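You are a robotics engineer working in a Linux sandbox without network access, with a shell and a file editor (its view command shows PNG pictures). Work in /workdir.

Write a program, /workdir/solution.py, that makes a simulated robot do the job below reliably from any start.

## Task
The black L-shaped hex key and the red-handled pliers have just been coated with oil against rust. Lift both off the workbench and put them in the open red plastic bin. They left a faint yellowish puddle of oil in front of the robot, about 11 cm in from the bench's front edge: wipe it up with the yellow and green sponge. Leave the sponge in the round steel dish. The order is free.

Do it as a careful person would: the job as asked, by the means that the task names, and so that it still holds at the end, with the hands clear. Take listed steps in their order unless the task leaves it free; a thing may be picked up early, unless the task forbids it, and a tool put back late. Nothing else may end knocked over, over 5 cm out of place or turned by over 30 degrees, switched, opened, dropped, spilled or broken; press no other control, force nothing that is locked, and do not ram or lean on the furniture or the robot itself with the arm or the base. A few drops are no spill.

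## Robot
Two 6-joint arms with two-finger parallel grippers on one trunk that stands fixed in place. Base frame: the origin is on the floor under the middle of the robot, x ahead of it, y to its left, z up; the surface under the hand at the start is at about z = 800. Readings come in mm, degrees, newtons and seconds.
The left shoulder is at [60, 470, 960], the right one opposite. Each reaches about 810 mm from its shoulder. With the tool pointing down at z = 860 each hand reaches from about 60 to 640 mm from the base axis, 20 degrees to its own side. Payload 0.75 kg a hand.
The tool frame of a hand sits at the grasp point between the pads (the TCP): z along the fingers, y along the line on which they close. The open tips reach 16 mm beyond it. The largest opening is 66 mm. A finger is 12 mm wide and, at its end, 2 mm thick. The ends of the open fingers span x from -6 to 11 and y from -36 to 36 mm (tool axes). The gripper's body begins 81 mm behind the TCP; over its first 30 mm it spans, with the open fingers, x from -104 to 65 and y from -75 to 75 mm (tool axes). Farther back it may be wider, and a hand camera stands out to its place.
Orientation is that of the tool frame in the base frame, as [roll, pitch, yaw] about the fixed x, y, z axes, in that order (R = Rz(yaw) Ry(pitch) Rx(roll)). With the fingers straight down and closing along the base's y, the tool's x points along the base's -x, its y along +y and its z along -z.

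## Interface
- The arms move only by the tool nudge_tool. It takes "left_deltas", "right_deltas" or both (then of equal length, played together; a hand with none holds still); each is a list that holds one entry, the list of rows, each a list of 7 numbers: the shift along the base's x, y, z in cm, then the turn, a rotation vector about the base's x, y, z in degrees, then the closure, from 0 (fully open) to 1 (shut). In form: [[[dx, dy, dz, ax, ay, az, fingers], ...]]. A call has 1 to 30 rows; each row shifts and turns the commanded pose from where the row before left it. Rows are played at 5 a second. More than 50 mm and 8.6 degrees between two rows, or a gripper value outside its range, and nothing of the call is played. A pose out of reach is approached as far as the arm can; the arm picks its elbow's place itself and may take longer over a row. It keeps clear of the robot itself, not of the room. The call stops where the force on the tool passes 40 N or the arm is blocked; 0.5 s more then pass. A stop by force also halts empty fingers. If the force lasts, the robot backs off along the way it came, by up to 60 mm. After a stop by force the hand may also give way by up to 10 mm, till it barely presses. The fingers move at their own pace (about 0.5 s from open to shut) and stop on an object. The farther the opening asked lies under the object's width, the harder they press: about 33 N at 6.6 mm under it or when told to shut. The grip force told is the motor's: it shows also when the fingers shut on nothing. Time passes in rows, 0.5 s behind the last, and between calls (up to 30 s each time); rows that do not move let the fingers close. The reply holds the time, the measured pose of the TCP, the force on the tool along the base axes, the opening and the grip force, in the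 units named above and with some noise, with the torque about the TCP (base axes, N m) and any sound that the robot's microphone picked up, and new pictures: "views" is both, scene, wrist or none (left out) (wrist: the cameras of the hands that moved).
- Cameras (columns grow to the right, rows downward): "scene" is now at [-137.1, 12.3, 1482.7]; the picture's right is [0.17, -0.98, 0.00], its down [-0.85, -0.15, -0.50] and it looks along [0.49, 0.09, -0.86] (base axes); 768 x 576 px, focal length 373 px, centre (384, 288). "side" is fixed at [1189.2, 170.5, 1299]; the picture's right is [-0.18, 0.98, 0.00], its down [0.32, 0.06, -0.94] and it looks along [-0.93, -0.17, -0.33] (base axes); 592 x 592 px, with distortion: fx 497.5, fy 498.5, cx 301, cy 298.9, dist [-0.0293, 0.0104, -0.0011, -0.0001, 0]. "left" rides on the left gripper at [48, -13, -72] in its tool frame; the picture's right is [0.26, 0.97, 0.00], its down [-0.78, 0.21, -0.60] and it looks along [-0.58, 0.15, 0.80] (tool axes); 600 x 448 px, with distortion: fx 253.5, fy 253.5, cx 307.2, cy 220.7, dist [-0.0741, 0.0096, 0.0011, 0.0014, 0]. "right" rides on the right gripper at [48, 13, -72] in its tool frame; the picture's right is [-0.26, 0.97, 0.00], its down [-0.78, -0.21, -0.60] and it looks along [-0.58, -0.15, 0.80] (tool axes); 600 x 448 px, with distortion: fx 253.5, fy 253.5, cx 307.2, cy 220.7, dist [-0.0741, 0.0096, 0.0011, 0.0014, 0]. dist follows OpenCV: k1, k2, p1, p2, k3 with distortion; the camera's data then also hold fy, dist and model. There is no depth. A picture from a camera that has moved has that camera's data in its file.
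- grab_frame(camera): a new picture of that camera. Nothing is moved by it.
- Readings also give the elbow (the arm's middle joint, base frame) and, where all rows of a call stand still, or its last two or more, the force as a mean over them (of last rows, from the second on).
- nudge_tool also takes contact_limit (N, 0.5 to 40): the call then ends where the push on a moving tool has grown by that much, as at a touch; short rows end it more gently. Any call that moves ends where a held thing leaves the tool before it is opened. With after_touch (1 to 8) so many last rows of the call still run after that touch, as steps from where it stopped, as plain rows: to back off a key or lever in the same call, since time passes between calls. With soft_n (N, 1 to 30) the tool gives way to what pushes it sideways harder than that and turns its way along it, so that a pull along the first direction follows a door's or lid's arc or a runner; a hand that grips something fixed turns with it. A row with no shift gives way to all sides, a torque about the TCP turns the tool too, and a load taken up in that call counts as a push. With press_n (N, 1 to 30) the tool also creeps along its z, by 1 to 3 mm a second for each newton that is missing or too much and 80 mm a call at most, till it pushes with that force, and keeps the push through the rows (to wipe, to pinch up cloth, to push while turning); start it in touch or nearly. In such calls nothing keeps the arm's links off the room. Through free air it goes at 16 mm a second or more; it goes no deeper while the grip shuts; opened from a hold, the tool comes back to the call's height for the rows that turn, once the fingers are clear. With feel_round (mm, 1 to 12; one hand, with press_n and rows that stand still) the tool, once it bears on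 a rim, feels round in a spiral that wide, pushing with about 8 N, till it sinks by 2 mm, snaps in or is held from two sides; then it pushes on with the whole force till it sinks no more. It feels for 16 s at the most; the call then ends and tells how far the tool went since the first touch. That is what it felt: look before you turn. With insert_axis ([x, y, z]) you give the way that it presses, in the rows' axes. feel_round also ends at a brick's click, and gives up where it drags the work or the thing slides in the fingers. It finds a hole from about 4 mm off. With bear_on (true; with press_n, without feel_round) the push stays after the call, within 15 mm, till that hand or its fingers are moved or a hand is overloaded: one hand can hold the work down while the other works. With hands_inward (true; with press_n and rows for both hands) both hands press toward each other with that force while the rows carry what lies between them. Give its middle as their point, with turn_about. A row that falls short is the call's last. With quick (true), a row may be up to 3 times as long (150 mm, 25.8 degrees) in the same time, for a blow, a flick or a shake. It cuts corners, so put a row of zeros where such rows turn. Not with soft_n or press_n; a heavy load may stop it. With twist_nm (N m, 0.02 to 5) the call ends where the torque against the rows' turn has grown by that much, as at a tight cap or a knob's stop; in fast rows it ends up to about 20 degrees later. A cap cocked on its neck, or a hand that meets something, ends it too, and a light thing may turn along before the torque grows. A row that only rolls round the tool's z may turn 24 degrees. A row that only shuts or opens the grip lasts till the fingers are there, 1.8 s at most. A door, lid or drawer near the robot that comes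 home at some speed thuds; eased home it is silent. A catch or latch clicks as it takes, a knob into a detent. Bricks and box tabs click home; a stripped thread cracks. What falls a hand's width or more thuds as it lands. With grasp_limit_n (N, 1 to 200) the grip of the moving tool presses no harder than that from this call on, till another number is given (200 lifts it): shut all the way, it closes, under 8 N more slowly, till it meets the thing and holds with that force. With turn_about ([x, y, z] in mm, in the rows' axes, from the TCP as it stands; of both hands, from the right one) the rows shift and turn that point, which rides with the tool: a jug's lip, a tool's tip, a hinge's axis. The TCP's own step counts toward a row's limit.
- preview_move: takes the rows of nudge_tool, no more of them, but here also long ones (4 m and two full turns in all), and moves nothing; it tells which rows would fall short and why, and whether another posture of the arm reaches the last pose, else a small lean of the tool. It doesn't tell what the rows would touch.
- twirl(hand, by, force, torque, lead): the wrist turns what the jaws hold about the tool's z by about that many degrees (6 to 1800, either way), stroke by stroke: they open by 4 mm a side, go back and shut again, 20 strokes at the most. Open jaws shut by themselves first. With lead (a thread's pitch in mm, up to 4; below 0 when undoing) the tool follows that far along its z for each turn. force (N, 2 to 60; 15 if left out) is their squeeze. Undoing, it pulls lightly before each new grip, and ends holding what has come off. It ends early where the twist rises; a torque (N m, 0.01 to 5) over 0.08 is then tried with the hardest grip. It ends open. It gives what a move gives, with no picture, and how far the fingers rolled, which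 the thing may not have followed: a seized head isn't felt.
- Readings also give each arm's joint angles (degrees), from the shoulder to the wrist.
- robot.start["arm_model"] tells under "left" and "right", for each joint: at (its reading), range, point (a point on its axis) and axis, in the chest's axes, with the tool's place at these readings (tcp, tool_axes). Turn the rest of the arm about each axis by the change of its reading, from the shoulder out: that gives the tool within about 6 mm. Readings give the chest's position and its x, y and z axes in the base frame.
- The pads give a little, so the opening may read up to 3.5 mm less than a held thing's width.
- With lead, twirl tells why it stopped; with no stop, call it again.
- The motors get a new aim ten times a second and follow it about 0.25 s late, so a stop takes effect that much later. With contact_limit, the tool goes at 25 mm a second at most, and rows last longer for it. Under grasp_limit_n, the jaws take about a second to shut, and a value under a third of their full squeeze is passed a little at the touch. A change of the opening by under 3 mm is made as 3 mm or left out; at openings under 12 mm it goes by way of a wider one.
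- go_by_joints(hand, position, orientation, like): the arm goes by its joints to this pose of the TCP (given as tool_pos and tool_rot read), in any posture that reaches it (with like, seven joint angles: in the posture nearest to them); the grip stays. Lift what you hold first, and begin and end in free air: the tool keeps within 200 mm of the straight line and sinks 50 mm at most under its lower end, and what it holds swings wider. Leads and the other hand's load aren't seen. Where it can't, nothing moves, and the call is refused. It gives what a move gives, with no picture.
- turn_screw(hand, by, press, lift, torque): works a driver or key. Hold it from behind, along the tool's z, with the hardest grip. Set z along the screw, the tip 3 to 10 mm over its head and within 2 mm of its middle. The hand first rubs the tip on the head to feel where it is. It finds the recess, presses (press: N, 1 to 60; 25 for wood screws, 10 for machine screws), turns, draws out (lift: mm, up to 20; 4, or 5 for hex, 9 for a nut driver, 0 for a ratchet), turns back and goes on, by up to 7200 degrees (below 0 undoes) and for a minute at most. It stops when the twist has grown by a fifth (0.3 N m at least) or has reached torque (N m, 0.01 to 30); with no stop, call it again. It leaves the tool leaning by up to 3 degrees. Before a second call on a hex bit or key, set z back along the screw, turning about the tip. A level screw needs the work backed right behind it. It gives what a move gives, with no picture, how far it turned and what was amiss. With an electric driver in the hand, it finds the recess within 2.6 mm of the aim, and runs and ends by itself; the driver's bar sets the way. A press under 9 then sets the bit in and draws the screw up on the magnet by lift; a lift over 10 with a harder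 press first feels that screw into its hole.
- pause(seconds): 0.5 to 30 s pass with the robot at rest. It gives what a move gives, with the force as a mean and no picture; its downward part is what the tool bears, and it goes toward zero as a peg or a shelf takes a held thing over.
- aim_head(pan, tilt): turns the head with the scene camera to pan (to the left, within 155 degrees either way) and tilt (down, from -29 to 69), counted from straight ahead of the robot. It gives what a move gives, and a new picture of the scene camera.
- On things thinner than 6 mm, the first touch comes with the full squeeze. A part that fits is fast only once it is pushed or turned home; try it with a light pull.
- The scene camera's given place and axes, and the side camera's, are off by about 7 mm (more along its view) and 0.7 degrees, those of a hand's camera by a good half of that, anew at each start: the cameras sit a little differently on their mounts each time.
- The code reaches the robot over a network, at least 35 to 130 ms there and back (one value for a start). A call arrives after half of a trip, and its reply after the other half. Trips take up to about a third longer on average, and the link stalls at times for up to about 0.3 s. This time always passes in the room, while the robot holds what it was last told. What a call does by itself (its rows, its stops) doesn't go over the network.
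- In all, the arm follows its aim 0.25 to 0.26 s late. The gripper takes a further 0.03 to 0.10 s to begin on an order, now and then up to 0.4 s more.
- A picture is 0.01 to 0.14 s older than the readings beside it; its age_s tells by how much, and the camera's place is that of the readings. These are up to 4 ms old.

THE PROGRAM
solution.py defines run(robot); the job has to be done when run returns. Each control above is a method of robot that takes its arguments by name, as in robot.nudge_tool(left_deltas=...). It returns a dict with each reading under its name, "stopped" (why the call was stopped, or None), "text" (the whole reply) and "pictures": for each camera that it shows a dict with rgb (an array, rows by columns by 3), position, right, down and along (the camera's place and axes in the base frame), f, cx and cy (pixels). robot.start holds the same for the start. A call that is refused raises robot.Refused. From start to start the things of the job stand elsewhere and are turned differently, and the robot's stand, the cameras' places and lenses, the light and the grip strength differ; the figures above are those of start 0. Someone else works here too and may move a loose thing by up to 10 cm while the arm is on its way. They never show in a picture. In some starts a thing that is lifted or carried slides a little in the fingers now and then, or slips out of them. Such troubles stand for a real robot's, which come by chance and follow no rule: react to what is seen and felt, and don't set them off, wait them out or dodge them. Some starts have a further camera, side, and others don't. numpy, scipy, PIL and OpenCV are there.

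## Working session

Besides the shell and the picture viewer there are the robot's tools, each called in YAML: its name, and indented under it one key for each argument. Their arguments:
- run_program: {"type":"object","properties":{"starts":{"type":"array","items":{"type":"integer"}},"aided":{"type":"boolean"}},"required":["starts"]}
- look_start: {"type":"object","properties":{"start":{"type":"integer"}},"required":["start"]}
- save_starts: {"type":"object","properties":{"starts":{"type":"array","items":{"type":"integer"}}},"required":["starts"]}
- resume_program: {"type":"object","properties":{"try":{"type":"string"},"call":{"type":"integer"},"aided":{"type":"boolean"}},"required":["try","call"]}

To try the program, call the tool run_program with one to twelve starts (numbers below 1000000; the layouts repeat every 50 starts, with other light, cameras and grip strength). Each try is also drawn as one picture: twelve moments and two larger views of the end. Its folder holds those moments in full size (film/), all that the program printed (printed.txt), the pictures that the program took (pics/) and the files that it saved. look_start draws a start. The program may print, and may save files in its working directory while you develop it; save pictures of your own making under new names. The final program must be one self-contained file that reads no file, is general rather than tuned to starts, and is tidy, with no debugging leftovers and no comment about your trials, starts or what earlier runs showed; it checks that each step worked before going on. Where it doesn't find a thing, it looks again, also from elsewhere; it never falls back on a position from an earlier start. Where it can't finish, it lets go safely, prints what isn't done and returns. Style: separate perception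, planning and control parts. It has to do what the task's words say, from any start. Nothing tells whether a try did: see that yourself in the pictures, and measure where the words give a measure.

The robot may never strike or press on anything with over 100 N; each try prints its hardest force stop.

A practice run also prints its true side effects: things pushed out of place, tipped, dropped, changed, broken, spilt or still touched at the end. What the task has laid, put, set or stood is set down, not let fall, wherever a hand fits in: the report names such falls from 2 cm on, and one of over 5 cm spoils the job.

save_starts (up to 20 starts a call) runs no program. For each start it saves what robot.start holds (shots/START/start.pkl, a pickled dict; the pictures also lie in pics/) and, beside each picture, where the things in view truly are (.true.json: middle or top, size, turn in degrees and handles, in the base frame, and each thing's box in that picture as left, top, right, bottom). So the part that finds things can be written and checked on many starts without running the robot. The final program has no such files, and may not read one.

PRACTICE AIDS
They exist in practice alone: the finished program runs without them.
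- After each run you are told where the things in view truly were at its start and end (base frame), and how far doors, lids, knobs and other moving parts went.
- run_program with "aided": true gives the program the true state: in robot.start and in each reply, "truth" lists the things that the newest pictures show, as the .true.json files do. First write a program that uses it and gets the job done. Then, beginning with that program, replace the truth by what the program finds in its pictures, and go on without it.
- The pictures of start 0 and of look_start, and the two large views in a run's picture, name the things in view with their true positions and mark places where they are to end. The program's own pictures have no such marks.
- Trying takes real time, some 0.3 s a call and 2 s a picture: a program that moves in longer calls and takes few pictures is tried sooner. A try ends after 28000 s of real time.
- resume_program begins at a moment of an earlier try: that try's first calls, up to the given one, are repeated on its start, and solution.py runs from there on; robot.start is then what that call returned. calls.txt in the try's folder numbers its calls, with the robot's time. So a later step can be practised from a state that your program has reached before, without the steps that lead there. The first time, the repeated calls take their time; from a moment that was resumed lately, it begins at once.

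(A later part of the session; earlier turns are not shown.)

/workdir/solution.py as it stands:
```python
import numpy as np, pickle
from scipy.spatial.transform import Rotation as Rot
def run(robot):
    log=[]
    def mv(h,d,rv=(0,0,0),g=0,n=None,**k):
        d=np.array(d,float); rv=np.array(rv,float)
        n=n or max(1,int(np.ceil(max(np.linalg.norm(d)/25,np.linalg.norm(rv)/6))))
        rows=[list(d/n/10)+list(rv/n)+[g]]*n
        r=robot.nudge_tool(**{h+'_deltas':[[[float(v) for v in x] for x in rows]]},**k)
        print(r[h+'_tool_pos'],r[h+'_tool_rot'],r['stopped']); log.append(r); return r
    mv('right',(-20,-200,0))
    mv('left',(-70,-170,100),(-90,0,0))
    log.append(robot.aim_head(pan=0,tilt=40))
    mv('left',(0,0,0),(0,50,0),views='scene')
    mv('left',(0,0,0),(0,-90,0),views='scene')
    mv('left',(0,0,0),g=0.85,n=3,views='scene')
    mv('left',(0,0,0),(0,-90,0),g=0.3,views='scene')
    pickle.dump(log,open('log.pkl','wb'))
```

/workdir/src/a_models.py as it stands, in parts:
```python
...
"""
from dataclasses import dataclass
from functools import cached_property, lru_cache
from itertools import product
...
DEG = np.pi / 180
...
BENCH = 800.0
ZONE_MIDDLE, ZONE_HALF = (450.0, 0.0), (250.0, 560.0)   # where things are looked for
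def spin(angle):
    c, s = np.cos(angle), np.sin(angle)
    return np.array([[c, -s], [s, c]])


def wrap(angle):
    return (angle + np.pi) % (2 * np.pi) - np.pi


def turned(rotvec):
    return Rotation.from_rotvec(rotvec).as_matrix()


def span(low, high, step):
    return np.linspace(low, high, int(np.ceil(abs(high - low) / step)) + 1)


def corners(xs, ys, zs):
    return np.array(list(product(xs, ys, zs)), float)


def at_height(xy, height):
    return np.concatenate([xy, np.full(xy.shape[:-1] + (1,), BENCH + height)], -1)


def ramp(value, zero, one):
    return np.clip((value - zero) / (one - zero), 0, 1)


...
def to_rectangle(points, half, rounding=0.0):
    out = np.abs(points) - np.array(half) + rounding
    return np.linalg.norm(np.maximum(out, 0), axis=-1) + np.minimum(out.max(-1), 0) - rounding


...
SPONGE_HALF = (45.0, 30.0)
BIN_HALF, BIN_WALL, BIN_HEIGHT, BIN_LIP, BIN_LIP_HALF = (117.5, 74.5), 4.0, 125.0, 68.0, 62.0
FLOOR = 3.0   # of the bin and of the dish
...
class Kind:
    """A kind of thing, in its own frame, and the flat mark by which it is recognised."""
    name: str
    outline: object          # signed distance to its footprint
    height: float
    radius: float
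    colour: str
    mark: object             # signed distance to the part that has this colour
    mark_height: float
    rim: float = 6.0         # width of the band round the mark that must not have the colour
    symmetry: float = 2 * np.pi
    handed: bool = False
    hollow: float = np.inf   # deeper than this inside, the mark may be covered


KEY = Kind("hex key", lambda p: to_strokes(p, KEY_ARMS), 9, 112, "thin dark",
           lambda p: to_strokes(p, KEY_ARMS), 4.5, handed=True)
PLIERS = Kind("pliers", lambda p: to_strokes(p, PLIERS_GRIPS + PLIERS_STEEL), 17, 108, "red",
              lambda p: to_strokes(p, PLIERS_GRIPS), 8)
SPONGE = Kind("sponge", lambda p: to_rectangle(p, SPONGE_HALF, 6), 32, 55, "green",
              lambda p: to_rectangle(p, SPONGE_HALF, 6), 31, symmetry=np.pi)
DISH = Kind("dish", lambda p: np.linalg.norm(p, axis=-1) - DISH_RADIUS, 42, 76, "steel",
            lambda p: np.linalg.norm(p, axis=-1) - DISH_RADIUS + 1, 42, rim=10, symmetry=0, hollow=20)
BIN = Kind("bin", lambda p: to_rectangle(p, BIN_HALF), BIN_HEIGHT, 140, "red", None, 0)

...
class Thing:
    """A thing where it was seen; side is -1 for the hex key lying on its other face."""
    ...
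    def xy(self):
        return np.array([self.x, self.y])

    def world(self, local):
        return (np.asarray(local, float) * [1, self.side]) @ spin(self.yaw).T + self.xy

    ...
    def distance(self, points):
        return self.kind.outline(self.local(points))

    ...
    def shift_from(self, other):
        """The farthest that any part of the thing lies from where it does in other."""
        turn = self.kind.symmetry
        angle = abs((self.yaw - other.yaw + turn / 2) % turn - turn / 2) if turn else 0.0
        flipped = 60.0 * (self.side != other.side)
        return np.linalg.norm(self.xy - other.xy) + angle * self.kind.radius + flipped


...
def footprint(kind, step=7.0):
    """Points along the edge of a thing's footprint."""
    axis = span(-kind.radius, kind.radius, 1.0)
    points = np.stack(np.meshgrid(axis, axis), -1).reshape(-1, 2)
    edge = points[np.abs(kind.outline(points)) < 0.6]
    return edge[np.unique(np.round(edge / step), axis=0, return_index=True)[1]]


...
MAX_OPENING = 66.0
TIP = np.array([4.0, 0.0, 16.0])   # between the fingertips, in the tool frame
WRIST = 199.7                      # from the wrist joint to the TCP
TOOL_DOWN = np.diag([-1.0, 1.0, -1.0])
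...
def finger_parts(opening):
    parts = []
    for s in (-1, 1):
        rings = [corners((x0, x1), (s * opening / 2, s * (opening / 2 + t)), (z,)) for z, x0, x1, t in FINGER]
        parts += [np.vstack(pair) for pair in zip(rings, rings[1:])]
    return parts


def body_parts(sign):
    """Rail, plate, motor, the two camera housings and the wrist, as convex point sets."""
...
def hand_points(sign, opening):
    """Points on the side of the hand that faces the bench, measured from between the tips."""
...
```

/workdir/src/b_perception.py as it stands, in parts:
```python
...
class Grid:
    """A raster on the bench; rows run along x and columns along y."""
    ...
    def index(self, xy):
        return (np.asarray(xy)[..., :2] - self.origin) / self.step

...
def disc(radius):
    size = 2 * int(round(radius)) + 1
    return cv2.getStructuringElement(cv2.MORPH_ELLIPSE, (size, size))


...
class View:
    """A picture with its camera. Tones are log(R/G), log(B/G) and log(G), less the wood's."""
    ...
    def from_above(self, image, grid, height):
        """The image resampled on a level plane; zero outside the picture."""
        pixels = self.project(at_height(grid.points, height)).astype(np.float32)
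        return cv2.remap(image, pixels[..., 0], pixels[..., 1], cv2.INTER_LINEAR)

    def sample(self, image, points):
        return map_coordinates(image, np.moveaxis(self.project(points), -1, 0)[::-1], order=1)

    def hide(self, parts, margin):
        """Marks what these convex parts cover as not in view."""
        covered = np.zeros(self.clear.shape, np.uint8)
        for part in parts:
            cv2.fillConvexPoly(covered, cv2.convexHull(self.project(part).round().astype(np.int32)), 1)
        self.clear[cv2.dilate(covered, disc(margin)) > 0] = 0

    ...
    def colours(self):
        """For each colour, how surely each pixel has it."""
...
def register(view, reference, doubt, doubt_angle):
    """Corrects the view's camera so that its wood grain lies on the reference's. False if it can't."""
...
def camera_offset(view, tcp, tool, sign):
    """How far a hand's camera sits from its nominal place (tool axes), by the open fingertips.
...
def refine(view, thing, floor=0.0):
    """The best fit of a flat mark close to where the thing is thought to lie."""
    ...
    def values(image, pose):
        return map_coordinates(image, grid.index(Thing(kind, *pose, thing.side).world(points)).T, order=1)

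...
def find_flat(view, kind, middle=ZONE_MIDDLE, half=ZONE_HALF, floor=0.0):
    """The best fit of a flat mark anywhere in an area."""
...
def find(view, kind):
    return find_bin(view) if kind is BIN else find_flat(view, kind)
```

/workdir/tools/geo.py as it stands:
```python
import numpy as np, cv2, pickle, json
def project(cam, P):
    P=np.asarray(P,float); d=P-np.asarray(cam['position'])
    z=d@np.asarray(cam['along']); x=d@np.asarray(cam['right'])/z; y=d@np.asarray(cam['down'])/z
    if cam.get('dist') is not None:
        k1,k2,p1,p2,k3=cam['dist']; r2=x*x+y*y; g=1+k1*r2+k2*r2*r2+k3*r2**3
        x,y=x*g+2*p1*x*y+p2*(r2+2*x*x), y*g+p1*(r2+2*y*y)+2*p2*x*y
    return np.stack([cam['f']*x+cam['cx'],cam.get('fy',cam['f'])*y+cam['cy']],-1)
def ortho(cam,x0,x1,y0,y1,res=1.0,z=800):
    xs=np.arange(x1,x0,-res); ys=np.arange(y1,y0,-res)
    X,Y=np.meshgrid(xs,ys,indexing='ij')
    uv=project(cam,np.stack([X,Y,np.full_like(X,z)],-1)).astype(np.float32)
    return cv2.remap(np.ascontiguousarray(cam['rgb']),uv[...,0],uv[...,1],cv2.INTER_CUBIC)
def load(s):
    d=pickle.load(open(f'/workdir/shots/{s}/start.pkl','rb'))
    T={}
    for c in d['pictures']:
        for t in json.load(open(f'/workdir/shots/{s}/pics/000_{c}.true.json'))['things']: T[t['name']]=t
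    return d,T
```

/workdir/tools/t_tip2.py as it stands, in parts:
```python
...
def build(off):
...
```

```bash
cd /workdir && cat >> src/b_perception.py <<'E'


def convincing(thing):
    return thing is not None and thing.match * np.sqrt(thing.visible) > thing.kind.least_match


def track(view, thing, floor=0.0):
    """The thing as this view shows it at or near its known place; None if it isn't seen there."""
    seen = refine(view, thing, floor)
    if not convincing(seen) or seen.shift_from(thing) > 6:
        seen = max(seen, find_flat(view, thing.kind, thing.xy, 120, floor), key=lambda t: t.match * t.visible)
    return seen if convincing(seen) else None


def share_in_view(view, thing):
    edge = at_height(thing.world(footprint(thing.kind)), thing.kind.height)
    return view.sample(view.clear, edge).mean()


# ---- the bench and what else stands on it --------------------------------------------

GROUND = Grid((450, 0), (500, 900), 2.0)
PLATFORM_EDGE, PLATFORM_HEIGHT = 175.0, 40.0   # what the arms are mounted on


def map_ground(view):
    """Where the bench top is, and the most that can stand on it, from all that isn't wood."""
    coarse = Grid(GROUND.xy(np.array(GROUND.shape) // 2), (500, 900), 4.0)
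    wood = view.colours["wood"] * view.clear
    seen = cv2.morphologyEx((view.from_above(wood, coarse, 0) > 0.5).astype(np.uint8), cv2.MORPH_OPEN, disc(3))
    _, labels, stats, _ = cv2.connectedComponentsWithStats(cv2.morphologyEx(seen, cv2.MORPH_CLOSE, disc(2)))
    hull = cv2.convexHull(cv2.findNonZero((labels == 1 + stats[1:, cv2.CC_STAT_AREA].argmax()).astype(np.uint8)))
    bench = cv2.fillConvexPoly(np.zeros(coarse.shape, np.uint8), hull, 1)
    other = (view.clear - wood) * (view.tones[..., 2] < 0.3)
    other = cv2.morphologyEx(cv2.morphologyEx(other, cv2.MORPH_OPEN, disc(2)), cv2.MORPH_CLOSE, disc(5))
    standing = (cv2.erode(bench, disc(6)) > 0) | (coarse.points[..., 0] > ZONE_MIDDLE[0])
    heights = PLATFORM_HEIGHT * (coarse.points[..., 0] < PLATFORM_EDGE)
    for height in range(0, 300, 10):
        standing &= view.from_above(other, coarse, height) > 0.5
        heights += 10 * standing
    return [cv2.resize(image.astype(np.float32), GROUND.shape[::-1], interpolation=cv2.INTER_NEAREST)
            for image in (bench, heights)]
E
python3 - <<'E'
p='/workdir/src/a_models.py'; s=open(p).read()
s=s.replace("    mark_height: float\n","    mark_height: float\n    least_match: float\n")
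s=s.replace("KEY_ARMS), 4.5, handed=True)","KEY_ARMS), 4.5, 0.38, handed=True)")
s=s.replace("PLIERS_GRIPS), 8)","PLIERS_GRIPS), 8, 0.3)")
s=s.replace("6), 31, symmetry=np.pi)","6), 31, 0.35, symmetry=np.pi)")
s=s.replace("+ 1, 42, rim=10,","+ 1, 42, 0.5, rim=10,")
s=s.replace('"red", None, 0)','"red", None, 0, 0.5)')
s=s.replace("from dataclasses import dataclass\n","from dataclasses import dataclass, replace\n")
s+='''

def orientation(pose):
    """A pose is x, y, z of the point between the fingertips, the yaw, and the lean about x and y."""
    return turned([pose[4], pose[5], 0]) @ turned([0, 0, pose[3]]) @ TOOL_DOWN


def as_pose(tip, tool):
    lean = np.cross([0, 0, 1], -tool[:, 2]) / np.sinc(np.arccos(np.clip(-tool[2, 2], -1, 1)) / np.pi)
    upright = turned(-lean) @ tool @ TOOL_DOWN
    return np.r_[tip, np.arctan2(upright[1, 0], upright[0, 0]), lean[:2]]


def at_level(pose, z):
    return np.r_[pose[:2], z, pose[3:]]


REACH, WRIST_ROLL = 588.0, 160 * DEG   # shoulder to wrist; yaw either way from straight out


@dataclass(frozen=True)
class Arm:
    name: str
    sign: int

    @property
    def shoulder(self):
        return np.array([60.0, 470.0 * self.sign, 960.0])

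    @property
    def parking(self):
        return np.array([265.0, 380.0 * self.sign, BENCH + 280, -25 * DEG * self.sign, 0, 0])

    def wrist(self, tips, tool):
        """The wrist joint as seen from the shoulder."""
        return tips - tool @ (TIP + (0, 0, WRIST)) - self.shoulder

    def unwound(self, pose):
        """The pose with its yaw counted the way that the wrist can roll."""
        x, y, _ = self.wrist(pose[:3], orientation(pose))
        outward = np.arctan2(y, x)
        return np.r_[pose[:3], outward + wrap(pose[3] - outward), pose[4:]]

    def within_reach(self, pose):
        """The pose, leaning as far as it must to be reached."""
        pose = np.array(pose)
        for _ in range(8):
            wrist = self.wrist(pose[:3], orientation(pose))
            excess = np.clip(np.linalg.norm(wrist) - REACH, 0, 25)
            pose[4:] += excess / WRIST * np.array([wrist[1], -wrist[0]]) / np.linalg.norm(wrist[:2])
        return pose


LEFT, RIGHT = Arm("left", 1), Arm("right", -1)
'''
open(p,'w').write(s)
E
cat > src/c_planning.py <<'E'
# ======================================================================================
# Planning
# ======================================================================================

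class Terrain:
    """The heights over the bench that a hand and its load have to clear."""

    def __init__(self, bench, clutter, things):
        self.bench, self.heights, self.wider = bench, clutter.copy(), {}
        for thing in things:
            low, high = (GROUND.index(thing.xy + way * thing.kind.radius).astype(int) for way in (-1, 1))
            window = tuple(slice(max(a, 0), b + 1) for a, b in zip(low, high))
            self.heights[window] += thing.heights(GROUND.points[window])

    @staticmethod
    def _under(image, points, places):
        stride = (GROUND.shape[1], 1)
        cells = np.round(GROUND.index(places)).astype(int) @ stride
        return image.take(cells[:, None] + np.round(points[:, :2] / GROUND.step).astype(int) @ stride, mode="clip")

    def lowest(self, points, places, margin):
        """How low the fingertips can go at each place, with these points about them staying clear."""
        if margin not in self.wider:
            heights = cv2.dilate(self.heights, disc(margin / GROUND.step))
            self.wider[margin] = heights + (heights > 25) * np.float32(margin / 2)
        return BENCH + (self._under(self.wider[margin], points, places) - points[:, 2].astype(np.float32)).max(1)

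    def bears(self, points, places):
        return self._under(self.bench, points, places).all(1)


@dataclass(frozen=True)
class Handling:
    """How a kind of thing may be held."""
    spots: tuple       # point, direction of the part that is held, cost
    openings: tuple    # opening on the way in, cost
    rolls: tuple
    width: float       # of the part that is held
    squeeze: float     # opening that is asked for
    depth: float       # of the fingertips over the thing's underside


HANDLING = {
    KEY: Handling((((42, 0), 0, 0), ((28, 0), 0, 0.6), ((58, 0), 0, 0.6), ((75, 0), 0, 2.5),
                   ((0, 22), np.pi / 2, 4)), ((38, 0), (24, 1.5)), (0, -8, 8, -16, 16), 8, 0, 0),
    PLIERS: Handling((((-14, 0), 0, 0),), ((66, 0), (56, 2)), (0, -4, 4), 44, 0, 0),
    SPONGE: Handling((((0, 0), 0, 0), ((-12, 0), 0, 1), ((12, 0), 0, 1)), ((66, 0),), (0,), 60, 40, 11),
}


@dataclass(frozen=True)
class Grip:
    """A way to hold a thing, in the thing's frame."""
    kind: Kind
    side: int
    point: tuple
    turn: float
    lean: float        # about the line on which the fingers close
    roll: float
    opening: float

    def pose(self, thing, floor=0.0):
        """The hand's pose that holds the thing so while it lies flat."""
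        yaw = thing.yaw + self.turn
        corner = 5 * abs(np.sin(self.lean)) + self.opening / 2 * abs(np.sin(self.roll))
        height = floor + max(HANDLING[self.kind].depth, corner)
        return np.r_[thing.world(self.point), BENCH + height, yaw, spin(yaw) @ (self.roll, self.lean)]

    def in_hand(self, local, height):
        """Points of the held thing in tool axes, measured from between the fingertips."""
        thing = Thing(self.kind, 0, 0, 0, self.side)
        pose = self.pose(thing)
        return (at_height(thing.world(local), height) - pose[:3]) @ orientation(pose)

    @cached_property
    def load(self):
        return np.vstack([self.in_hand(footprint(self.kind), height) for height in (0, self.kind.height)])

    def points(self, arm, loaded):
        if not loaded:
            return hand_points(arm.sign, self.opening)
        return np.vstack([self.load, hand_points(arm.sign, self.release)])

    @property
    def release(self):
        return min(HANDLING[self.kind].width + 14, MAX_OPENING)

    def thing_at(self, pose):
        """Where the held thing lies if the hand lets go in this pose."""
        origin, ahead = self.in_hand([(0, 0), (1, 0)], 0) @ orientation(pose).T + pose[:3]
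        return Thing(self.kind, *origin[:2], np.arctan2(*(ahead - origin)[1::-1]), self.side)


@dataclass(frozen=True)
class Plan:
    cost: float = np.inf
    pose: np.ndarray = None
    arm: Arm = None
    grip: Grip = None

    def __bool__(self):
        return bool(np.isfinite(self.cost))


def cheapest(plans):
    return min(plans, key=lambda plan: plan.cost, default=Plan())


def best_place(costs, pose, places, arm, grip):
    best = np.argmin(costs)
    return Plan(costs[best], np.r_[places[best], pose[2:]], arm, grip)


def strain(arm, pose, places):
    """The cost of stretching the arm and rolling the wrist to take this pose at each place."""
    wrist = arm.wrist(at_height(places, pose[2] - BENCH), orientation(pose))
    stretch = np.linalg.norm(wrist, axis=1)
    roll = np.abs(wrap(pose[3] - np.arctan2(wrist[:, 1], wrist[:, 0])))
    cost = 3 * ramp(stretch, REACH - 35, REACH) ** 2 + ramp(roll, 110 * DEG, WRIST_ROLL)
    return np.where((stretch <= REACH) & (stretch > 200) & (roll <= WRIST_ROLL), cost, np.inf)


def effort(arm, pose, places, points, terrain):
    """Strain, and the cost of coming close to other things."""
    cost, points = strain(arm, pose, places), points @ orientation(pose).T
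    open_places = np.flatnonzero(np.isfinite(cost))
    for margin, price in ((24, 0.5), (14, 1.5), (8, 4), (4, np.inf)):
        if len(open_places):
            open_places = open_places[terrain.lowest(points, places[open_places], margin) > pose[2] + 1.5]
            cost[open_places] += price
    return cost


def grips(kind, side):
    """The ways to hold a thing, each with the cost of its awkwardness."""
    handling = HANDLING[kind]
    for (point, direction, off), (opening, narrow), half, lean, roll in product(
            handling.spots, handling.openings, (0, np.pi), range(-32, 33, 8), handling.rolls):
        cost = off + narrow + (lean / 18) ** 2 + 4 * (roll / max(*handling.rolls, 1)) ** 2
        yield cost, Grip(kind, side, point, direction + half, lean * DEG, roll * DEG, opening)


def plan_picks(arm, thing, terrain, count):
    """The best few ways, all unlike each other, for this arm to take the thing."""
    best = {}
    for cost, grip in grips(thing.kind, thing.side):
        pose = grip.pose(thing)
        cost += effort(arm, pose, pose[None, :2], grip.points(arm, False), terrain)[0]
        manner = (grip.turn, grip.lean)
        best[manner] = cheapest([best.get(manner, Plan()), Plan(cost, pose, arm, grip)])
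    return sorted(filter(None, best.values()), key=lambda plan: plan.cost)[:count]


def plan_drop(arm, grip, box, terrain):
    """Where in the bin to let go of a tool, as near to the floor as the hand can get."""
    places = box.world(Grid((0, 0), (48, 36), 6).points.reshape(-1, 2))
    hand, plans = grip.points(arm, True), []
    hand = hand[hand[:, 2] > -160]
    for turn, lean, roll in product(range(0, 360, 15), (0, -10, 10, -20, 20), (0, -8, 8)):
        yaw = box.yaw + turn * DEG
        pose = np.r_[box.xy, BENCH + BIN_HEIGHT, yaw, spin(yaw) @ (roll * DEG, lean * DEG)]
        tool = orientation(pose)
        load, points = grip.load @ tool.T, hand @ tool.T
        cost = strain(arm, pose, places) + (lean / 20) ** 2 + (roll / 8) ** 2
        fit = np.isfinite(cost)
        fit[fit] = terrain.lowest(load, places[fit], 8) < BENCH + 55
        if fit.any():
            levels = np.array([terrain.lowest(points, places[fit], margin) for margin in (4, 8, 14)])
            falls = levels + load[:, 2].mean() - grip.kind.height / 2 - BENCH - FLOOR
            cost = cost[fit] + (0.15, 0.1, 0.05) @ np.clip(falls, 8, 90) + np.where(falls[0] < 42, 0, np.inf)
            plans.append(best_place(cost, at_level(pose, levels[0, cost.argmin()]), places[fit], arm, grip))
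    return cheapest(plans)


def plan_rest(arm, grip, terrain, near, receiver=None):
    """A free place on the bench to set a thing down, where the receiving arm can take it well."""
    shifts = Grid((380, 0), (160, 400), 20).points.reshape(-1, 2)
    takers = [(cost, way) for cost, way in grips(grip.kind, grip.side) if cost < 1 and receiver]
    plans = []
    for yaw in np.arange(0, 2 * np.pi, 15 * DEG):
        thing = Thing(grip.kind, 0, 0, yaw, grip.side)
        pose = grip.pose(thing)
        places = shifts + pose[:2]
        cost = effort(arm, pose, places, grip.points(arm, True), terrain) + np.linalg.norm(places - near, axis=1) / 300
        cost[~terrain.bears(1.3 * grip.load @ orientation(pose).T, places)] = np.inf
        fit = np.isfinite(cost)
        if fit.any() and receiver:
            cost[fit] += np.min([extra + effort(receiver, way.pose(thing), shifts[fit] + way.pose(thing)[:2],
                                                way.points(receiver, False), terrain) for extra, way in takers], axis=0)
        plans.append(best_place(cost, pose, places, arm, grip))
    return cheapest(plans)


def plan_delivery(arm, grip, box, terrain, near):
    """Into the bin or, if this arm can't do that well, to where the other arm can take over."""
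    drop = plan_drop(arm, grip, box, terrain)
    other = LEFT if arm is RIGHT else RIGHT
    if np.linalg.norm(box.xy - arm.shoulder[:2]) < np.linalg.norm(box.xy - other.shoulder[:2]):
        return drop
    relay = plan_rest(arm, grip, terrain, near, other)
    return cheapest([drop, replace(relay, cost=relay.cost + 16)])


def plan_dish(arm, grip, dish, terrain):
    plans = []
    for yaw in np.arange(0, 2 * np.pi, 15 * DEG):
        pose = grip.pose(Thing(SPONGE, dish.x, dish.y, yaw), FLOOR)
        points = hand_points(arm.sign, grip.release)
        plans.append(Plan(effort(arm, pose, pose[None, :2], points, terrain)[0], pose, arm, grip))
    return cheapest(plans)


def plan_wipe(arm, grip, oil, terrain):
    """Broadside strokes to and fro over the oily points; the plan's pose is the row of their ends."""
    plans, step = [], 8.0
    for yaw in np.arange(0, 2 * np.pi, 15 * DEG):
        sponge = Thing(SPONGE, *oil.mean(0), yaw)
        pose, local = grip.pose(sponge), sponge.local(oil)
        (left, near), (right, far) = local.min(0), local.max(0)
        inset = min(25, (right - left) / 2)
        ends, costs, rubbed = [], [], np.zeros(len(oil))
        for lane in span(left + inset, right - inset, 40):
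            stops = np.array([(lane, y) for y in span(near - 25, far + 25, step)])
            places = sponge.world(stops + grip.point)
            cost = effort(arm, pose, places, grip.points(arm, True), terrain)
            cost[~terrain.bears(0.6 * grip.load @ orientation(pose).T, places)] = np.inf
            runs = np.split(np.arange(len(stops)), np.flatnonzero(np.diff(cost < 5)) + 1)
            run = max(runs, key=lambda r: len(r) * (cost[r[0]] < 5))
            if cost[run[0]] < 5 and len(run) > 3:
                ends.append([np.r_[places[i], pose[2:]] for i in (run[0], run[-1])])
                costs.append(cost[run].mean())
                rubbed += step * (to_rectangle(local[:, None] - stops[run], SPONGE_HALF) < -5).sum(1)
        if ends:
            plans.append(Plan(np.mean(costs) + 60 * (1 - ramp(rubbed, 0, 30).mean()), np.array(ends), arm, grip))
    return cheapest(plans)


def plan_route(arm, start, goal, points, terrain, least):
    """Up, across at a level that clears everything on the way, and to over the goal."""
    start, goal = arm.unwound(start), arm.unwound(goal)
    count = int(max(np.linalg.norm(goal[:2] - start[:2]) / 25, np.abs(goal[3:] - start[3:]).max() / (10 * DEG))) + 2
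    line, level = np.linspace(start, goal, count), least
    for _ in range(2):
        route = [arm.within_reach(at_level(pose, level)) for pose in line]
        level = max(least, 22 + max(terrain.lowest(points @ orientation(p).T, p[None, :2], 24)[0] for p in route))
    levels = np.maximum(level, np.linspace(start[2], level, count))
    return [arm.within_reach(at_level(pose, z)) for pose, z in zip(line, levels)]
E
cat > src/d_control.py <<'E'
# ======================================================================================
# Control
# ======================================================================================

class Setback(Exception):
    """A step didn't work; the job looks again and goes on from what it finds."""


class Link:
    """The robot and its newest readings."""

    def __init__(self, robot):
        self.robot, self.reply = robot, robot.start

    def call(self, control, **arguments):
        try:
            self.reply = getattr(self.robot, control)(**arguments)
        except self.robot.Refused as refusal:
            raise Setback(f"the robot refused a call: {refusal}") from refusal
        return self.reply

    def head_picture(self):
        return self.robot.grab_frame(camera="scene")["pictures"]["scene"]


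class Hand:
    """A hand, moved in the working frame: its readings are corrected by what its camera sees."""

    SLACK = 16.0   # of a lift is lost to the joints' friction

    def __init__(self, link, arm):
        self.link, self.arm = link, arm
        self.shift, self.twist = np.zeros(3), np.eye(3)
        self.camera_offsets = []
        self.opening = MAX_OPENING
        self.grip = None

    def reading(self, name):
        return np.array(self.link.reply[f"{self.arm.name}_{name}"], float)

    def _as_read(self):
        tool = Rotation.from_euler("xyz", self.reading("tool_rot"), degrees=True).as_matrix()
        return self.reading("tool_pos"), tool

    @property
    def pose(self):
        tcp, tool = self._as_read()
        return self.arm.unwound(as_pose(tcp + tool @ TIP + self.shift, self.twist @ tool))

    @property
    def points(self):
        return self.grip.points(self.arm, True) if self.grip else hand_points(self.arm.sign, self.opening)

    def _near_parts(self):
        parts = [part - TIP for part in finger_parts(self.reading("width"))]
        return parts + [self.grip.load] if self.grip else parts

    def solids(self):
        """The arm, the hand and its load as convex point sets."""
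        pose = self.pose
        tool, joint = orientation(pose), corners(*[(-35, 35)] * 3)
        parts = self._near_parts() + [part - TIP for part in body_parts(self.arm.sign)]
        ends = (self.arm.shoulder, self.arm.shoulder + self.arm.wrist(pose[:3], tool))
        links = [np.vstack([joint + self.reading("elbow"), joint + end]) for end in ends]
        return [part @ tool.T + pose[:3] for part in parts] + links

    def _play(self, rows, **options):
        closure = float(1 - self.opening / MAX_OPENING)
        for first in range(0, len(rows), 30):
            deltas = [[[*map(float, row), closure] for row in rows[first:first + 30]]]
            if self.link.call("nudge_tool", **{f"{self.arm.name}_deltas": deltas}, **options)["stopped"]:
                break
        if self.grip and self.reading("width") < 0.45 * HANDLING[self.grip.kind].width:
            name, self.grip = self.grip.kind.name, None
            raise Setback(f"the {name} slipped out of the fingers")
        return not self.link.reply["stopped"]

    def follow(self, poses, pace=25.0, **options):
        """Moves through the poses at pace mm a row; False if the robot stopped on the way."""
        chain = [self.pose]
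        for pose in map(self.arm.unwound, poses):
            way = pose - chain[-1]
            count = max(np.linalg.norm(way[:3]) / pace, np.linalg.norm(way[3:]) / (min(pace, 25) * 0.3 * DEG))
            chain += list(np.linspace(chain[-1], pose, int(count) + 2)[1:])
        tools = [self.twist.T @ orientation(pose) for pose in chain]
        tcps = [pose[:3] - tool @ TIP for pose, tool in zip(chain, tools)]
        turns = [Rotation.from_matrix(b @ a.T).as_rotvec(degrees=True) for a, b in zip(tools, tools[1:])]
        return self._play(np.hstack([np.diff(tcps, axis=0) / 10, turns]), **options)

    def move(self, poses, pace=25.0, **options):
        if not self.follow(poses, pace, **options):
            raise Setback(f"the {self.arm.name} arm was stopped: {self.link.reply['stopped']}")

    def lift(self, level, pace=20.0):
        if self.pose[2] < level - 5:
            self.move([self.arm.within_reach(at_level(self.pose, level + self.SLACK))], pace)

    def set_fingers(self, opening, rows=3):
        self.opening = opening
        self._play(np.zeros((rows, 6)))

    def look(self, reference):
        """The hand camera's view in the working frame, and whether it could be registered."""
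        self._play(np.zeros((1, 6)), views="wrist")
        view = View(self.link.reply["pictures"][self.arm.name], reference.wood_tone)
        tcp, tool = self._as_read()
        if len(self.camera_offsets) < 5 and not self.grip and self.reading("width") > MAX_OPENING - 1:
            offset, contrast = camera_offset(view, tcp, tool, self.arm.sign)
            if contrast > 0.55:
                self.camera_offsets.append(offset)
        if self.camera_offsets:
            view.position = view.position + tool @ np.median(self.camera_offsets, axis=0)
        tip, axes = tcp + tool @ TIP, view.axes
        lever = view.position - tip
        view.hide([part @ tool.T + tip for part in self._near_parts()], 6)
        view.position, view.axes = tip + self.shift + self.twist @ lever, self.twist @ axes
        registered = register(view, reference, 10, 4 * DEG)
        self.twist = view.axes @ axes.T
        self.shift = view.position - self.twist @ lever - tip
        return view, registered
E
```

```text
(no output)
```

```bash
cd /workdir && cat > src/e_job.py <<'E'
# ======================================================================================
# The job
# ======================================================================================

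class Job:
    def __init__(self, robot):
        self.link = Link(robot)
        self.hands = {arm: Hand(self.link, arm) for arm in (LEFT, RIGHT)}
        self.things = {}        # what is known to stand on the bench
        self.put_away = set()
        self.reference = self.ground = self.oil = None

    # ---- keeping track of the bench

    def head_view(self):
        view = View(self.link.head_picture())
        for hand in self.hands.values():
            view.hide(hand.solids(), 8)
        return view

    def holder(self, kind):
        return next((hand for hand in self.hands.values() if hand.grip and hand.grip.kind is kind), None)

    def terrain(self, without=None):
        return Terrain(*self.ground, [thing for kind, thing in self.things.items() if kind is not without])

    def survey(self):
        """Looks over the bench with the head camera; the view, and whether anything has moved."""
        view, before = self.head_view(), dict(self.things)
        for kind in (BIN, DISH, SPONGE, PLIERS, KEY):
            if kind not in self.put_away and not self.holder(kind):
                thing = follow_up(view, kind, self.things.pop(kind, None))
                if thing:
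                    self.things[kind] = thing
                    view.hide(thing.solids() if kind is BIN else [], 1)
        return view, self.things != before

    def begin(self):
        for hand in self.hands.values():
            hand.move([hand.arm.parking], 40)
        self.link.call("aim_head", pan=0, tilt=50)
        self.reference, _ = self.survey()
        for thing in self.things.values():
            self.reference.hide(thing.solids(), 3)
        self.ground = map_ground(self.reference)
        if PLIERS in self.things:
            self.oil = self.things[PLIERS].world(np.array([-97, 22]) + Grid((0, 0), 40, 5).points.reshape(-1, 2))
            self.oil = self.oil[np.linalg.norm(self.oil - self.oil.mean(0), axis=1) < 42]

    def look(self, hand):
        view, registered = hand.look(self.reference)
        if BIN in self.things:
            view.hide(self.things[BIN].solids(), 4)
        return view

    def aim_at(self, hand, kind, tolerance):
        """Takes the thing's place from the hand's camera."""
        known = self.things.pop(kind)
        thing = track(self.look(hand), known)
        if not thing:
            raise Setback(f"the {kind.name} isn't where it was")
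        self.things[kind] = thing
        if thing.shift_from(known) > tolerance:
            raise Setback(f"the {kind.name} lies elsewhere")
        return thing

    # ---- moving

    def travel(self, hand, goal, least):
        for other in self.hands.values():
            if other is not hand and np.linalg.norm(other.pose[:3] - other.arm.parking[:3]) > 50:
                self.park(other)
        for _ in range(3):
            route = plan_route(hand.arm, hand.pose, goal, hand.points, self.terrain(), least)
            hand.lift(route[0][2])
            if hand.follow(route[1:], 25 if hand.grip else 35):
                return
        raise Setback(f"the {hand.arm.name} arm keeps being stopped")

    def park(self, hand):
        hand.lift(plan_route(hand.arm, hand.pose, hand.pose, hand.points, self.terrain(), BENCH + 170)[0][2])
        hand.move([hand.arm.within_reach(at_level(hand.pose, hand.arm.parking[2] - 30)), hand.arm.parking], 40)

    def hover(self, hand, goal, height):
        """Goes to over the goal and makes sure that nothing has moved meanwhile."""
        self.travel(hand, goal, goal[2] + height)
        if self.survey()[1]:
            raise Setback("something on the bench has moved")

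    def pick(self, plan):
        hand, grip, kind = self.hands[plan.arm], plan.grip, plan.grip.kind
        hand.opening = MAX_OPENING
        self.hover(hand, plan.pose, 100)
        goal = grip.pose(self.aim_at(hand, kind, 18))
        hand.opening = grip.opening
        hand.descend(goal, BENCH + kind.height + 40)
        goal = grip.pose(self.aim_at(hand, kind, 12))
        hand.line_up(goal, BENCH + kind.height + 8, 1.2 if kind is SPONGE else 3)
        hand.touch_down(goal, 2 if kind is not SPONGE else 0)
        hand.set_fingers(HANDLING[kind].squeeze, 5)
        if hand.reading("width") < 0.6 * HANDLING[kind].width:
            raise Setback(f"the fingers missed the {kind.name}")
        hand.grip = grip
        del self.things[kind]
        hand.lift(goal[2] + 35, 10)

    def put(self, plan, height=45):
        hand, kind = self.hands[plan.arm], plan.grip.kind
        self.hover(hand, plan.pose, height)
        self.look(hand)
        hand.descend(plan.pose, max(plan.pose[2] + 20, hand.pose[2] - 30))
        hand.line_up(plan.pose, hand.pose[2] - 10, 3)
        hand.touch_down(plan.pose, 1)
        thing, hand.grip = plan.grip.thing_at(hand.pose), None
        hand.set_fingers(plan.grip.release, 4)
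        return thing

    # ---- the steps

    def stow_step(self, kind):
        hand, box = self.holder(kind), self.things[BIN]
        if not hand:
            terrain, thing = self.terrain(kind), self.things[kind]
            picks = [plan for arm in self.hands for plan in plan_picks(arm, thing, terrain, 4)]
            plan = cheapest(replace(p, cost=p.cost + plan_delivery(p.arm, p.grip, box, terrain, thing.xy).cost) for p in picks)
            self.pick(plan)
            return
        thing = self.put(plan_delivery(hand.arm, hand.grip, box, self.terrain(), hand.pose[:2]))
        if box.distance(thing.xy) < 0:
            self.put_away.add(kind)
            hand.lift(BENCH + 170)
            self.look(hand)
        else:
            self.things[kind] = thing

    def wipe(self):
        terrain = self.terrain(SPONGE)
        picks = [plan for arm in self.hands for plan in plan_picks(arm, self.things[SPONGE], terrain, 10)]
        plan = cheapest(replace(p, cost=p.cost + plan_wipe(p.arm, p.grip, self.oil, terrain).cost
                                + plan_dish(p.arm, p.grip, self.things[DISH], terrain).cost) for p in picks)
        self.pick(plan)
        hand = self.hands[plan.arm]
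        self.survey()
        lanes = plan_wipe(hand.arm, hand.grip, self.oil, self.terrain()).pose
        self.hover(hand, lanes[0, 0], 45)
        self.look(hand)
        hand.descend(lanes[0, 0], lanes[0, 0, 2] + 20)
        hand.touch_down(lanes[0, 0], 2)
        for start, end in lanes:
            hand.move([at_level(p, hand.pose[2]) for p in (start, end, start)], 15, press_n=4, insert_axis=[0, 0, -1])
        self.park(hand)
        self.survey()
        self.put(plan_dish(hand.arm, hand.grip, self.things[DISH], self.terrain()))
        self.put_away.add(SPONGE)
        hand.lift(BENCH + 120)
        self.look(hand)
        self.park(hand)
        self.survey()

    def run(self):
        self.begin()
        for kind in (KEY, PLIERS):
            for _ in range(8):
                if kind in self.put_away:
                    break
                try:
                    self.stow_step(kind)
                except Setback as setback:
                    print(setback)
        self.wipe()


def run(robot):
    Job(robot).run()
E
python3 - <<'E'
p='/workdir/src/b_perception.py'; s=open(p).read()
old=s[s.index("def share_in_view"):s.index("# ---- the bench and what else")]
new='''def follow_up(view, kind, known):
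    """Where the thing is by the head camera: known as long as the view doesn't contradict it."""
    if known and kind is not BIN:
        near = refine(view, known)
        if near.match > 0.8 * kind.least_match and near.visible > 0.2 and near.shift_from(known) < 14:
            return known
    seen = find(view, kind)
    if convincing(seen) and (not known or seen.visible > 0.5):
        return known if known and seen.shift_from(known) < 14 else seen
    hidden = known and view.sample(view.clear, np.vstack(known.solids())).mean() < 0.7
    return known if hidden else None


'''
s=s.replace(old,new); open(p,'w').write(s)
p='/workdir/src/d_control.py'; s=open(p).read()
s=s.replace('''    def set_fingers(self''','''    def descend(self, goal, level):
        """Over the goal, then straight down to the level."""
        self.move([self.arm.within_reach(at_level(goal, z)) for z in (max(self.pose[2], level), level)], 15)

    def line_up(self, goal, level, tolerance):
        """Creeps down to the level, taking out what the joints' friction leaves of the error."""
        for left in range(8, 0, -1):
            height = self.pose[2] - level
            if height < 3 and np.linalg.norm(self.pose[:2] - goal[:2]) < tolerance:
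                break
            self.move([at_level(goal, self.pose[2] - max(height / 2, min(height, 8), 0.3))], 8, contact_limit=15)

    def touch_down(self, goal, beyond):
        self.follow([at_level(goal, goal[2] - beyond)], 5, contact_limit=10)

    def set_fingers(self''')
open(p,'w').write(s)
E
cat > src/z_dev.py <<'E'


# ---------------------------------------------------------------- development only
import pickle as _pickle, time as _time, traceback as _tb
np.set_printoptions(precision=1, suppress=True, linewidth=220)
_log = []
def _fp(p): return f"{np.asarray(p)[:3]} {np.asarray(p)[3:] / DEG}"
def _ft(t): return "None" if t is None else f"{t.kind.name}({t.x:.1f},{t.y:.1f},{t.yaw / DEG:.1f},{t.side} m{t.match:.2f} v{t.visible:.2f})"
def _fg(g): return f"{g.kind.name} at {g.point} turn {g.turn / DEG:.0f} lean {g.lean / DEG:.0f} roll {g.roll / DEG:.0f} open {g.opening}"
def _wrap(owner, name, after):
    inner = getattr(owner, name) if not isinstance(owner, dict) else owner[name]
    def outer(*a, **k):
        t = _time.process_time()
        r = inner(*a, **k)
        after(r, _time.process_time() - t, *a, **k)
        return r
    owner.__setitem__(name, outer) if isinstance(owner, dict) else setattr(owner, name, outer)
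_n = [0]
def _call(r, dt, link, control, **k):
    _n[0] += 1
    h = "left" if "left_deltas" in k else "right"
    extra = {a: b for a, b in k.items() if "deltas" not in a}
    if control == "nudge_tool":
        rows = np.array(k[h + "_deltas"][0])
        print(f"    #{_n[0]} t{r['t']:.0f} {h} {len(rows)} rows {rows[:, :3].sum(0) * 10} {extra} -> w {r[h + '_width']} g {r[h + '_gripper_force']} F {r[h + '_ft_force']}", ("STOP " + r["stopped"]) if r["stopped"] else "",
              "".join(" | " + l for l in r["text"].splitlines() if "sound" in l.lower() or "hear" in l.lower()))
    if "truth" in r and r.get("pictures"):
        print("      truth", "; ".join(f"{t['name']} {t['centre']} y{t.get('yaw')} t{t.get('tilt')}" for t in r["truth"] if t["name"] in ("hex key", "pliers", "sponge", "parts bin")))
_wrap(Link, "call", _call)
_wrap(Link, "head_picture", lambda r, dt, link: _n.__setitem__(0, _n[0] + 1))
_wrap(Hand, "follow", lambda r, dt, h, poses, *a, **k: print(f"      goal {_fp(h.arm.unwound(poses[-1]))} err {_fp(h.pose - h.arm.unwound(poses[-1]))}"))
_wrap(Hand, "look", lambda r, dt, h, ref: print(f"  look {h.arm.name} ok={r[1]} shift {h.shift} twist {Rotation.from_matrix(h.twist).as_rotvec(degrees=True)} pose {_fp(h.pose)} offs {h.camera_offsets[-1:]} {dt:.1f}s"))
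_wrap(Job, "survey", lambda r, dt, j: print(f"  survey #{_n[0]} moved={r[1]}", " ".join(_ft(t) for t in j.things.values()) if r[1] else "", f"{dt:.1f}s"))
_wrap(globals(), "track", lambda r, dt, v, t, *a: print(f"  track {_ft(t)} -> {_ft(r)} {dt:.1f}s"))
for _name in ("plan_drop", "plan_rest", "plan_dish", "plan_wipe"):
    _wrap(globals(), _name, lambda r, dt, arm, grip, *a, _name=_name: print(f"  {_name} {arm.name} {_fg(grip)}: {r.cost:.1f} {_fp(r.pose.reshape(-1, 6)[0]) if r else ''} {dt:.1f}s"))
_pick = Job.pick
def _pick2(self, plan):
    print(f"PICK {plan.arm.name} {_fg(plan.grip)} cost {plan.cost:.1f} {_fp(plan.pose)}")
    return _pick(self, plan)
Job.pick = _pick2
def run(robot):
    try:
        Job(robot).run()
    except Exception:
        print(_tb.format_exc())
E
cat > build.sh <<'E'
#!/bin/bash
# build.sh [extra files]: concatenates the parts into solution.py
cd /workdir
python3 - "$@" <<'P'
import sys
parts=['a_models','b_perception','c_planning','d_control','e_job']
s="\n\n\n".join(open(f'src/{p}.py').read().strip('\n') for p in parts)+"\n"
for f in sys.argv[1:]: s+=open(f'src/{f}.py').read()
open('solution.py','w').write(s)
compile(s,'solution.py','exec')
P
E
chmod +x build.sh; ./build.sh z_dev
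cat > tools/t_plan.py <<'E'
import sys,time
sys.path.insert(0,'tools')
from geo import load
exec("\n".join(open(f'src/{p}.py').read() for p in ['a_models','b_perception','c_planning']))
np.set_printoptions(precision=0,suppress=True,linewidth=200)
def fg(p):
    if not p: return 'NONE'
    g=p.grip; return f"{p.arm.name[0]} {g.point} t{g.turn/DEG:.0f} l{g.lean/DEG:.0f} r{g.roll/DEG:.0f} o{g.opening} c{p.cost:.1f}"
def things_of(T):
    c=T['sponge']['corners']; e=np.diff(np.array(c)[:3,:2],axis=0); e=e[np.argmax(np.linalg.norm(e,axis=1))]
    out={}
    for k,n,loc,yaw,side in ((BIN,'parts bin',(0,0),T['parts bin']['yaw']-90,1),(KEY,'hex key',(53,16.5),T['hex key']['yaw']+90,-1),(PLIERS,'pliers',(-17,-7),T['pliers']['yaw'],1),(SPONGE,'sponge',(0,0),np.degrees(np.arctan2(e[1],e[0])),1),(DISH,'steel parts dish',(0,0),0,1)):
        t=Thing(k,0,0,yaw*DEG,side); out[k]=Thing(k,*(T[n]['centre'][:2]-t.world(loc)),yaw*DEG,side)
    return out
if __name__=='__main__':
  for s in map(int,sys.argv[1:]):
    d,T=load(s); th=things_of(T)
    ground=[((GROUND.points[...,0]>222)&(GROUND.points[...,0]<900)).astype(np.float32),np.zeros(GROUND.shape,np.float32)]
    oil=th[PLIERS].world(np.array([-97,22])+Grid((0,0),40,5).points.reshape(-1,2)); oil=oil[np.linalg.norm(oil-oil.mean(0),axis=1)<42]
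    out=f'{s:2d}'
    for kind in (KEY,PLIERS):
        t0=time.time(); thing=th.pop(kind); terrain=Terrain(*ground,th.values())
        picks=[p for arm in (LEFT,RIGHT) for p in plan_picks(arm,thing,terrain,4)]
        res=[(p,plan_delivery(p.arm,p.grip,th[BIN],terrain,thing.xy)) for p in picks]
        if not res: out+=' | NO PICK'; continue
        p,q=min(res,key=lambda r:r[0].cost+r[1].cost)
        out+=f" | {fg(p)} -> {q.cost:.1f} "+(f"{'bin' if th[BIN].distance(q.pose[:2])<0 else 'relay'} {q.pose[:3]} {q.pose[3:]/DEG}" if q else '')+f" {time.time()-t0:.0f}s"
    t0=time.time(); thing=th.pop(SPONGE); terrain=Terrain(*ground,th.values())
    res=[(p,plan_wipe(p.arm,p.grip,oil,terrain),plan_dish(p.arm,p.grip,th[DISH],terrain)) for arm in (LEFT,RIGHT) for p in plan_picks(arm,thing,terrain,10)]
    p,w,q=min(res,key=lambda r:sum(x.cost for x in r))
    print(out,f"| {fg(p)} wipe {w.cost:.1f} dish {q.cost:.1f} {time.time()-t0:.0f}s",flush=True)
E
python3 tools/t_plan.py 0 1 2 3 10 16
```

```text
 0 | l (42, 0) t0 l-8 r0 o38 c0.2 -> 4.3 bin [367. 339. 813.] [384.   0.   0.] 3s | r (-14, 0) t0 l0 r0 o66 c0.0 -> 16.4 relay [346.  -4. 800.] [15.  0.  0.] 2s | r (0, 0) t0 l0 r0 o66 c0.0 wipe 0.0 dish 0.5 0s
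 1 | l (42, 0) t180 l-16 r8 o38 c2.3 -> 3.1 bin [370. 298. 816.] [36.  6. -8.] 1s | l (-14, 0) t180 l16 r0 o66 c2.3 -> 11.3 bin [358. 297. 834.] [-84.   0.   0.] 1s | r (0, 0) t0 l0 r0 o66 c0.0 wipe 0.0 dish 0.5 0s
 2 | l (42, 0) t0 l-16 r-8 o38 c2.1 -> 5.9 bin [334. 255. 814.] [11. 10. -8.] 2s | l (-14, 0) t0 l32 r0 o66 c4.2 -> 10.0 bin [344. 284. 839.] [-109.    9.   -3.] 1s | r (0, 0) t180 l0 r0 o66 c0.0 wipe 0.0 dish 0.5 0s
 3 | r (42, 0) t180 l-24 r0 o38 c3.4 -> 10.3 bin [367.  32. 835.] [181.   8. -10.] 1s | r (-14, 0) t0 l8 r0 o66 c0.7 -> 16.6 bin [384.  68. 846.] [ 61.  17. -10.] 1s | r (0, 0) t0 l-8 r0 o66 c0.7 wipe 1.0 dish 0.5 0s
10 | l (42, 0) t0 l-8 r0 o38 c1.2 -> 4.9 bin [281. 158. 813.] [289.   0.   0.] 1s | r (-14, 0) t180 l0 r0 o66 c0.0 -> 16.4 relay [310. -50. 800.] [315.   0.   0.] 1s | r (0, 0) t0 l-8 r0 o66 c0.2 wipe 0.5 dish 0.5 0s
16 | l (42, 0) t0 l8 r0 o38 c0.7 -> 4.4 bin [323. 191. 811.] [228.   0.   0.] 2s | l (-14, 0) t0 l16 r0 o66 c1.5 -> 9.4 bin [300. 241. 834.] [-72.   0.   0.] 1s | r (0, 0) t180 l-16 r0 o66 c0.8 wipe 1.4 dish 0.5 0s
```

run_program:
  starts: [0]
  aided: true

```text
start 0: the program ran to its end; ended at 199 s after 107 calls; force stops 0; side effects: none; picture: runs/005_start0/film.png
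truly, at the start (base frame, mm): hex key middle [459.0, 33.0, 805.0], turned -124.0 degrees; parts bin middle [370.0, 309.0, 862.0], turned 174.0 degrees; pliers middle [401.0, -88.0, 808.0], turned 0.0 degrees; sponge middle [264.0, -176.0, 816.0]; steel parts dish middle [490.0, -250.0, 821.0], turned -90.0 degrees; new pump inlet nut middle [611.0, -107.0, 937.0], turned to -0.0 degrees (shut 0.0, open 360.0)
truly, at the end (base frame, mm): hex key middle [380.0, 293.0, 809.0], turned -66.0 degrees; parts bin middle [370.0, 309.0, 862.0], turned 174.0 degrees; pliers middle [367.0, 314.0, 820.0], turned -97.0 degrees; sponge middle [485.0, -252.0, 830.0]; steel parts dish middle [490.0, -250.0, 821.0], turned -90.0 degrees; right washer wheel middle [635.0, 437.0, 953.0], turned to 0.0 degrees (shut 0.0, open 360.0)
truly, parts that move: new pump inlet nut turns from 0 (shut) to 360 (open) degrees: -0 at the start, -0 to -0 on the way, -0 at the end; right washer wheel turns from 0 (shut) to 360 (open) degrees: 0 at the start, 0 to 0 on the way, 0 at the end; new pump soap barb slides from 0 (shut) to 0 (open) mm: 0 at the start, 0 to 0 on the way, 0 at the end
6.5 F [10.1, 4.7, 6.0]  
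      goal [ 265. -380. 1080.] [25.  0.  0.] err [ 7.8  3.6 21.7] [ 0.1  1.5 -1.6]
  survey #95 moved=False  0.3s
  plan_dish right sponge at (0, 0) turn 0 lean 0 roll 0 open 66: 0.5 [ 494.7 -256.7  814. ] [0. 0. 0.] 0.0s
    #96 t184 right 22 rows [ 222.8  118.4 -214.5] {} -> w 41.3 g 6.3 F [-16.4, -8.6, -1.3]  
      goal [ 494.7 -256.7  887.4] [0. 0. 0.] err [-9.9 -5.5 -0.9] [ 0.1 -0.4 -0.2]
  survey #97 moved=False  0.3s
    #98 t186 right 1 rows [0. 0. 0.] {'views': 'wrist'} -> w 41.3 g 6.2 F [-15.5, -8.7, -1.3]  
      truth hex key [380.0, 293.0, 809.0] y-66.0 t0; parts bin [370.0, 309.0, 862.0] y174.0 t0; pliers [367.0, 314.0, 820.0] y-97.0 t7; sponge [483.0, -260.0, 892.0] yNone tNone
  look right ok=True shift [ 5.8 -4.   2. ] twist [ 1.  -1.8 -2.9] pose [ 489.  -266.9  885.8] [ 0.3 -1.1 -1.3] offs [array([-1.9, -2.5, -2.5])] 0.1s
    #99 t187 right 4 rows [  6.    9.9 -30.1] {} -> w 41.3 g 6.7 F [4.1, 0.8, 4.4]  
      goal [ 494.7 -256.7  855.8] [0. 0. 0.] err [3.4 1.4 3.4] [-0.1  0.1 -0.6]
    #100 t188 right 2 rows [-3.3 -1.4 -8. ] {'contact_limit': 15} -> w 41.3 g 6.9 F [0.2, 1.0, 4.7]  
      goal [ 494.7 -256.7  851.3] [0. 0. 0.] err [-0.8  0.8 -0.3] [ 0.   0.1 -0.1]
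    #101 t190 right 8 rows [  0.8  -0.8 -38. ] {'contact_limit': 10} -> w 41.3 g 7.5 F [-3.1, -1.1, 8.7]  
      goal [ 494.7 -256.7  813. ] [0. 0. 0.] err [-0.1  1.2  4.6] [ 0.   0.3 -0.1]
    #102 t192 right 4 rows [0. 0. 0.] {} -> w 65.9 g 0.0 F [-2.3, 0.0, 8.2]  
    #103 t194 right 7 rows [  0.   0. 120.] {} -> w 65.9 g 0.1 F [-0.3, 0.3, -8.2]  
      goal [ 494.3 -255.   936. ] [0.1 0.3 0. ] err [ -4.1  -2.7 -27. ] [ 0.1 -1.2  2.9]
    #104 t195 right 1 rows [0. 0. 0.] {'views': 'wrist'} -> w 65.9 g 0.2 F [-0.3, -0.2, -8.9]  
      truth hex key [380.0, 293.0, 809.0] y-66.0 t0; parts bin [370.0, 309.0, 862.0] y174.0 t0; pliers [367.0, 314.0, 820.0] y-97.0 t7; sponge [485.0, -252.0, 830.0] yNone tNone
  look right ok=True shift [ 6.  -3.6  2.7] twist [ 0.8 -1.8 -2.9] pose [ 490.8 -257.1  910.8] [ 0.2 -1.   2.8] offs [array([-1.9, -2.5, -2.5])] 0.3s
    #105 t197 right 4 rows [ 0.   0.  75.2] {} -> w 65.9 g 0.0 F [0.1, -0.3, -7.9]  
      goal [ 490.8 -257.1  986. ] [ 0.2 -1.   2.8] err [ 3.5  2.3 -1. ] [0. 0. 0.]
    #106 t199 right 9 rows [-230.5 -123.8   95.2] {} -> w 65.9 g 0.0 F [8.7, 4.8, 7.9]  
      goal [ 265. -380. 1080.] [25.  0.  0.] err [ 6.1  2.1 21.1] [-0.5  1.7 -1.5]
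  survey #107 moved=True bin(377.2,308.3,83.1,1 m0.96 v1.00) 0.3s
```

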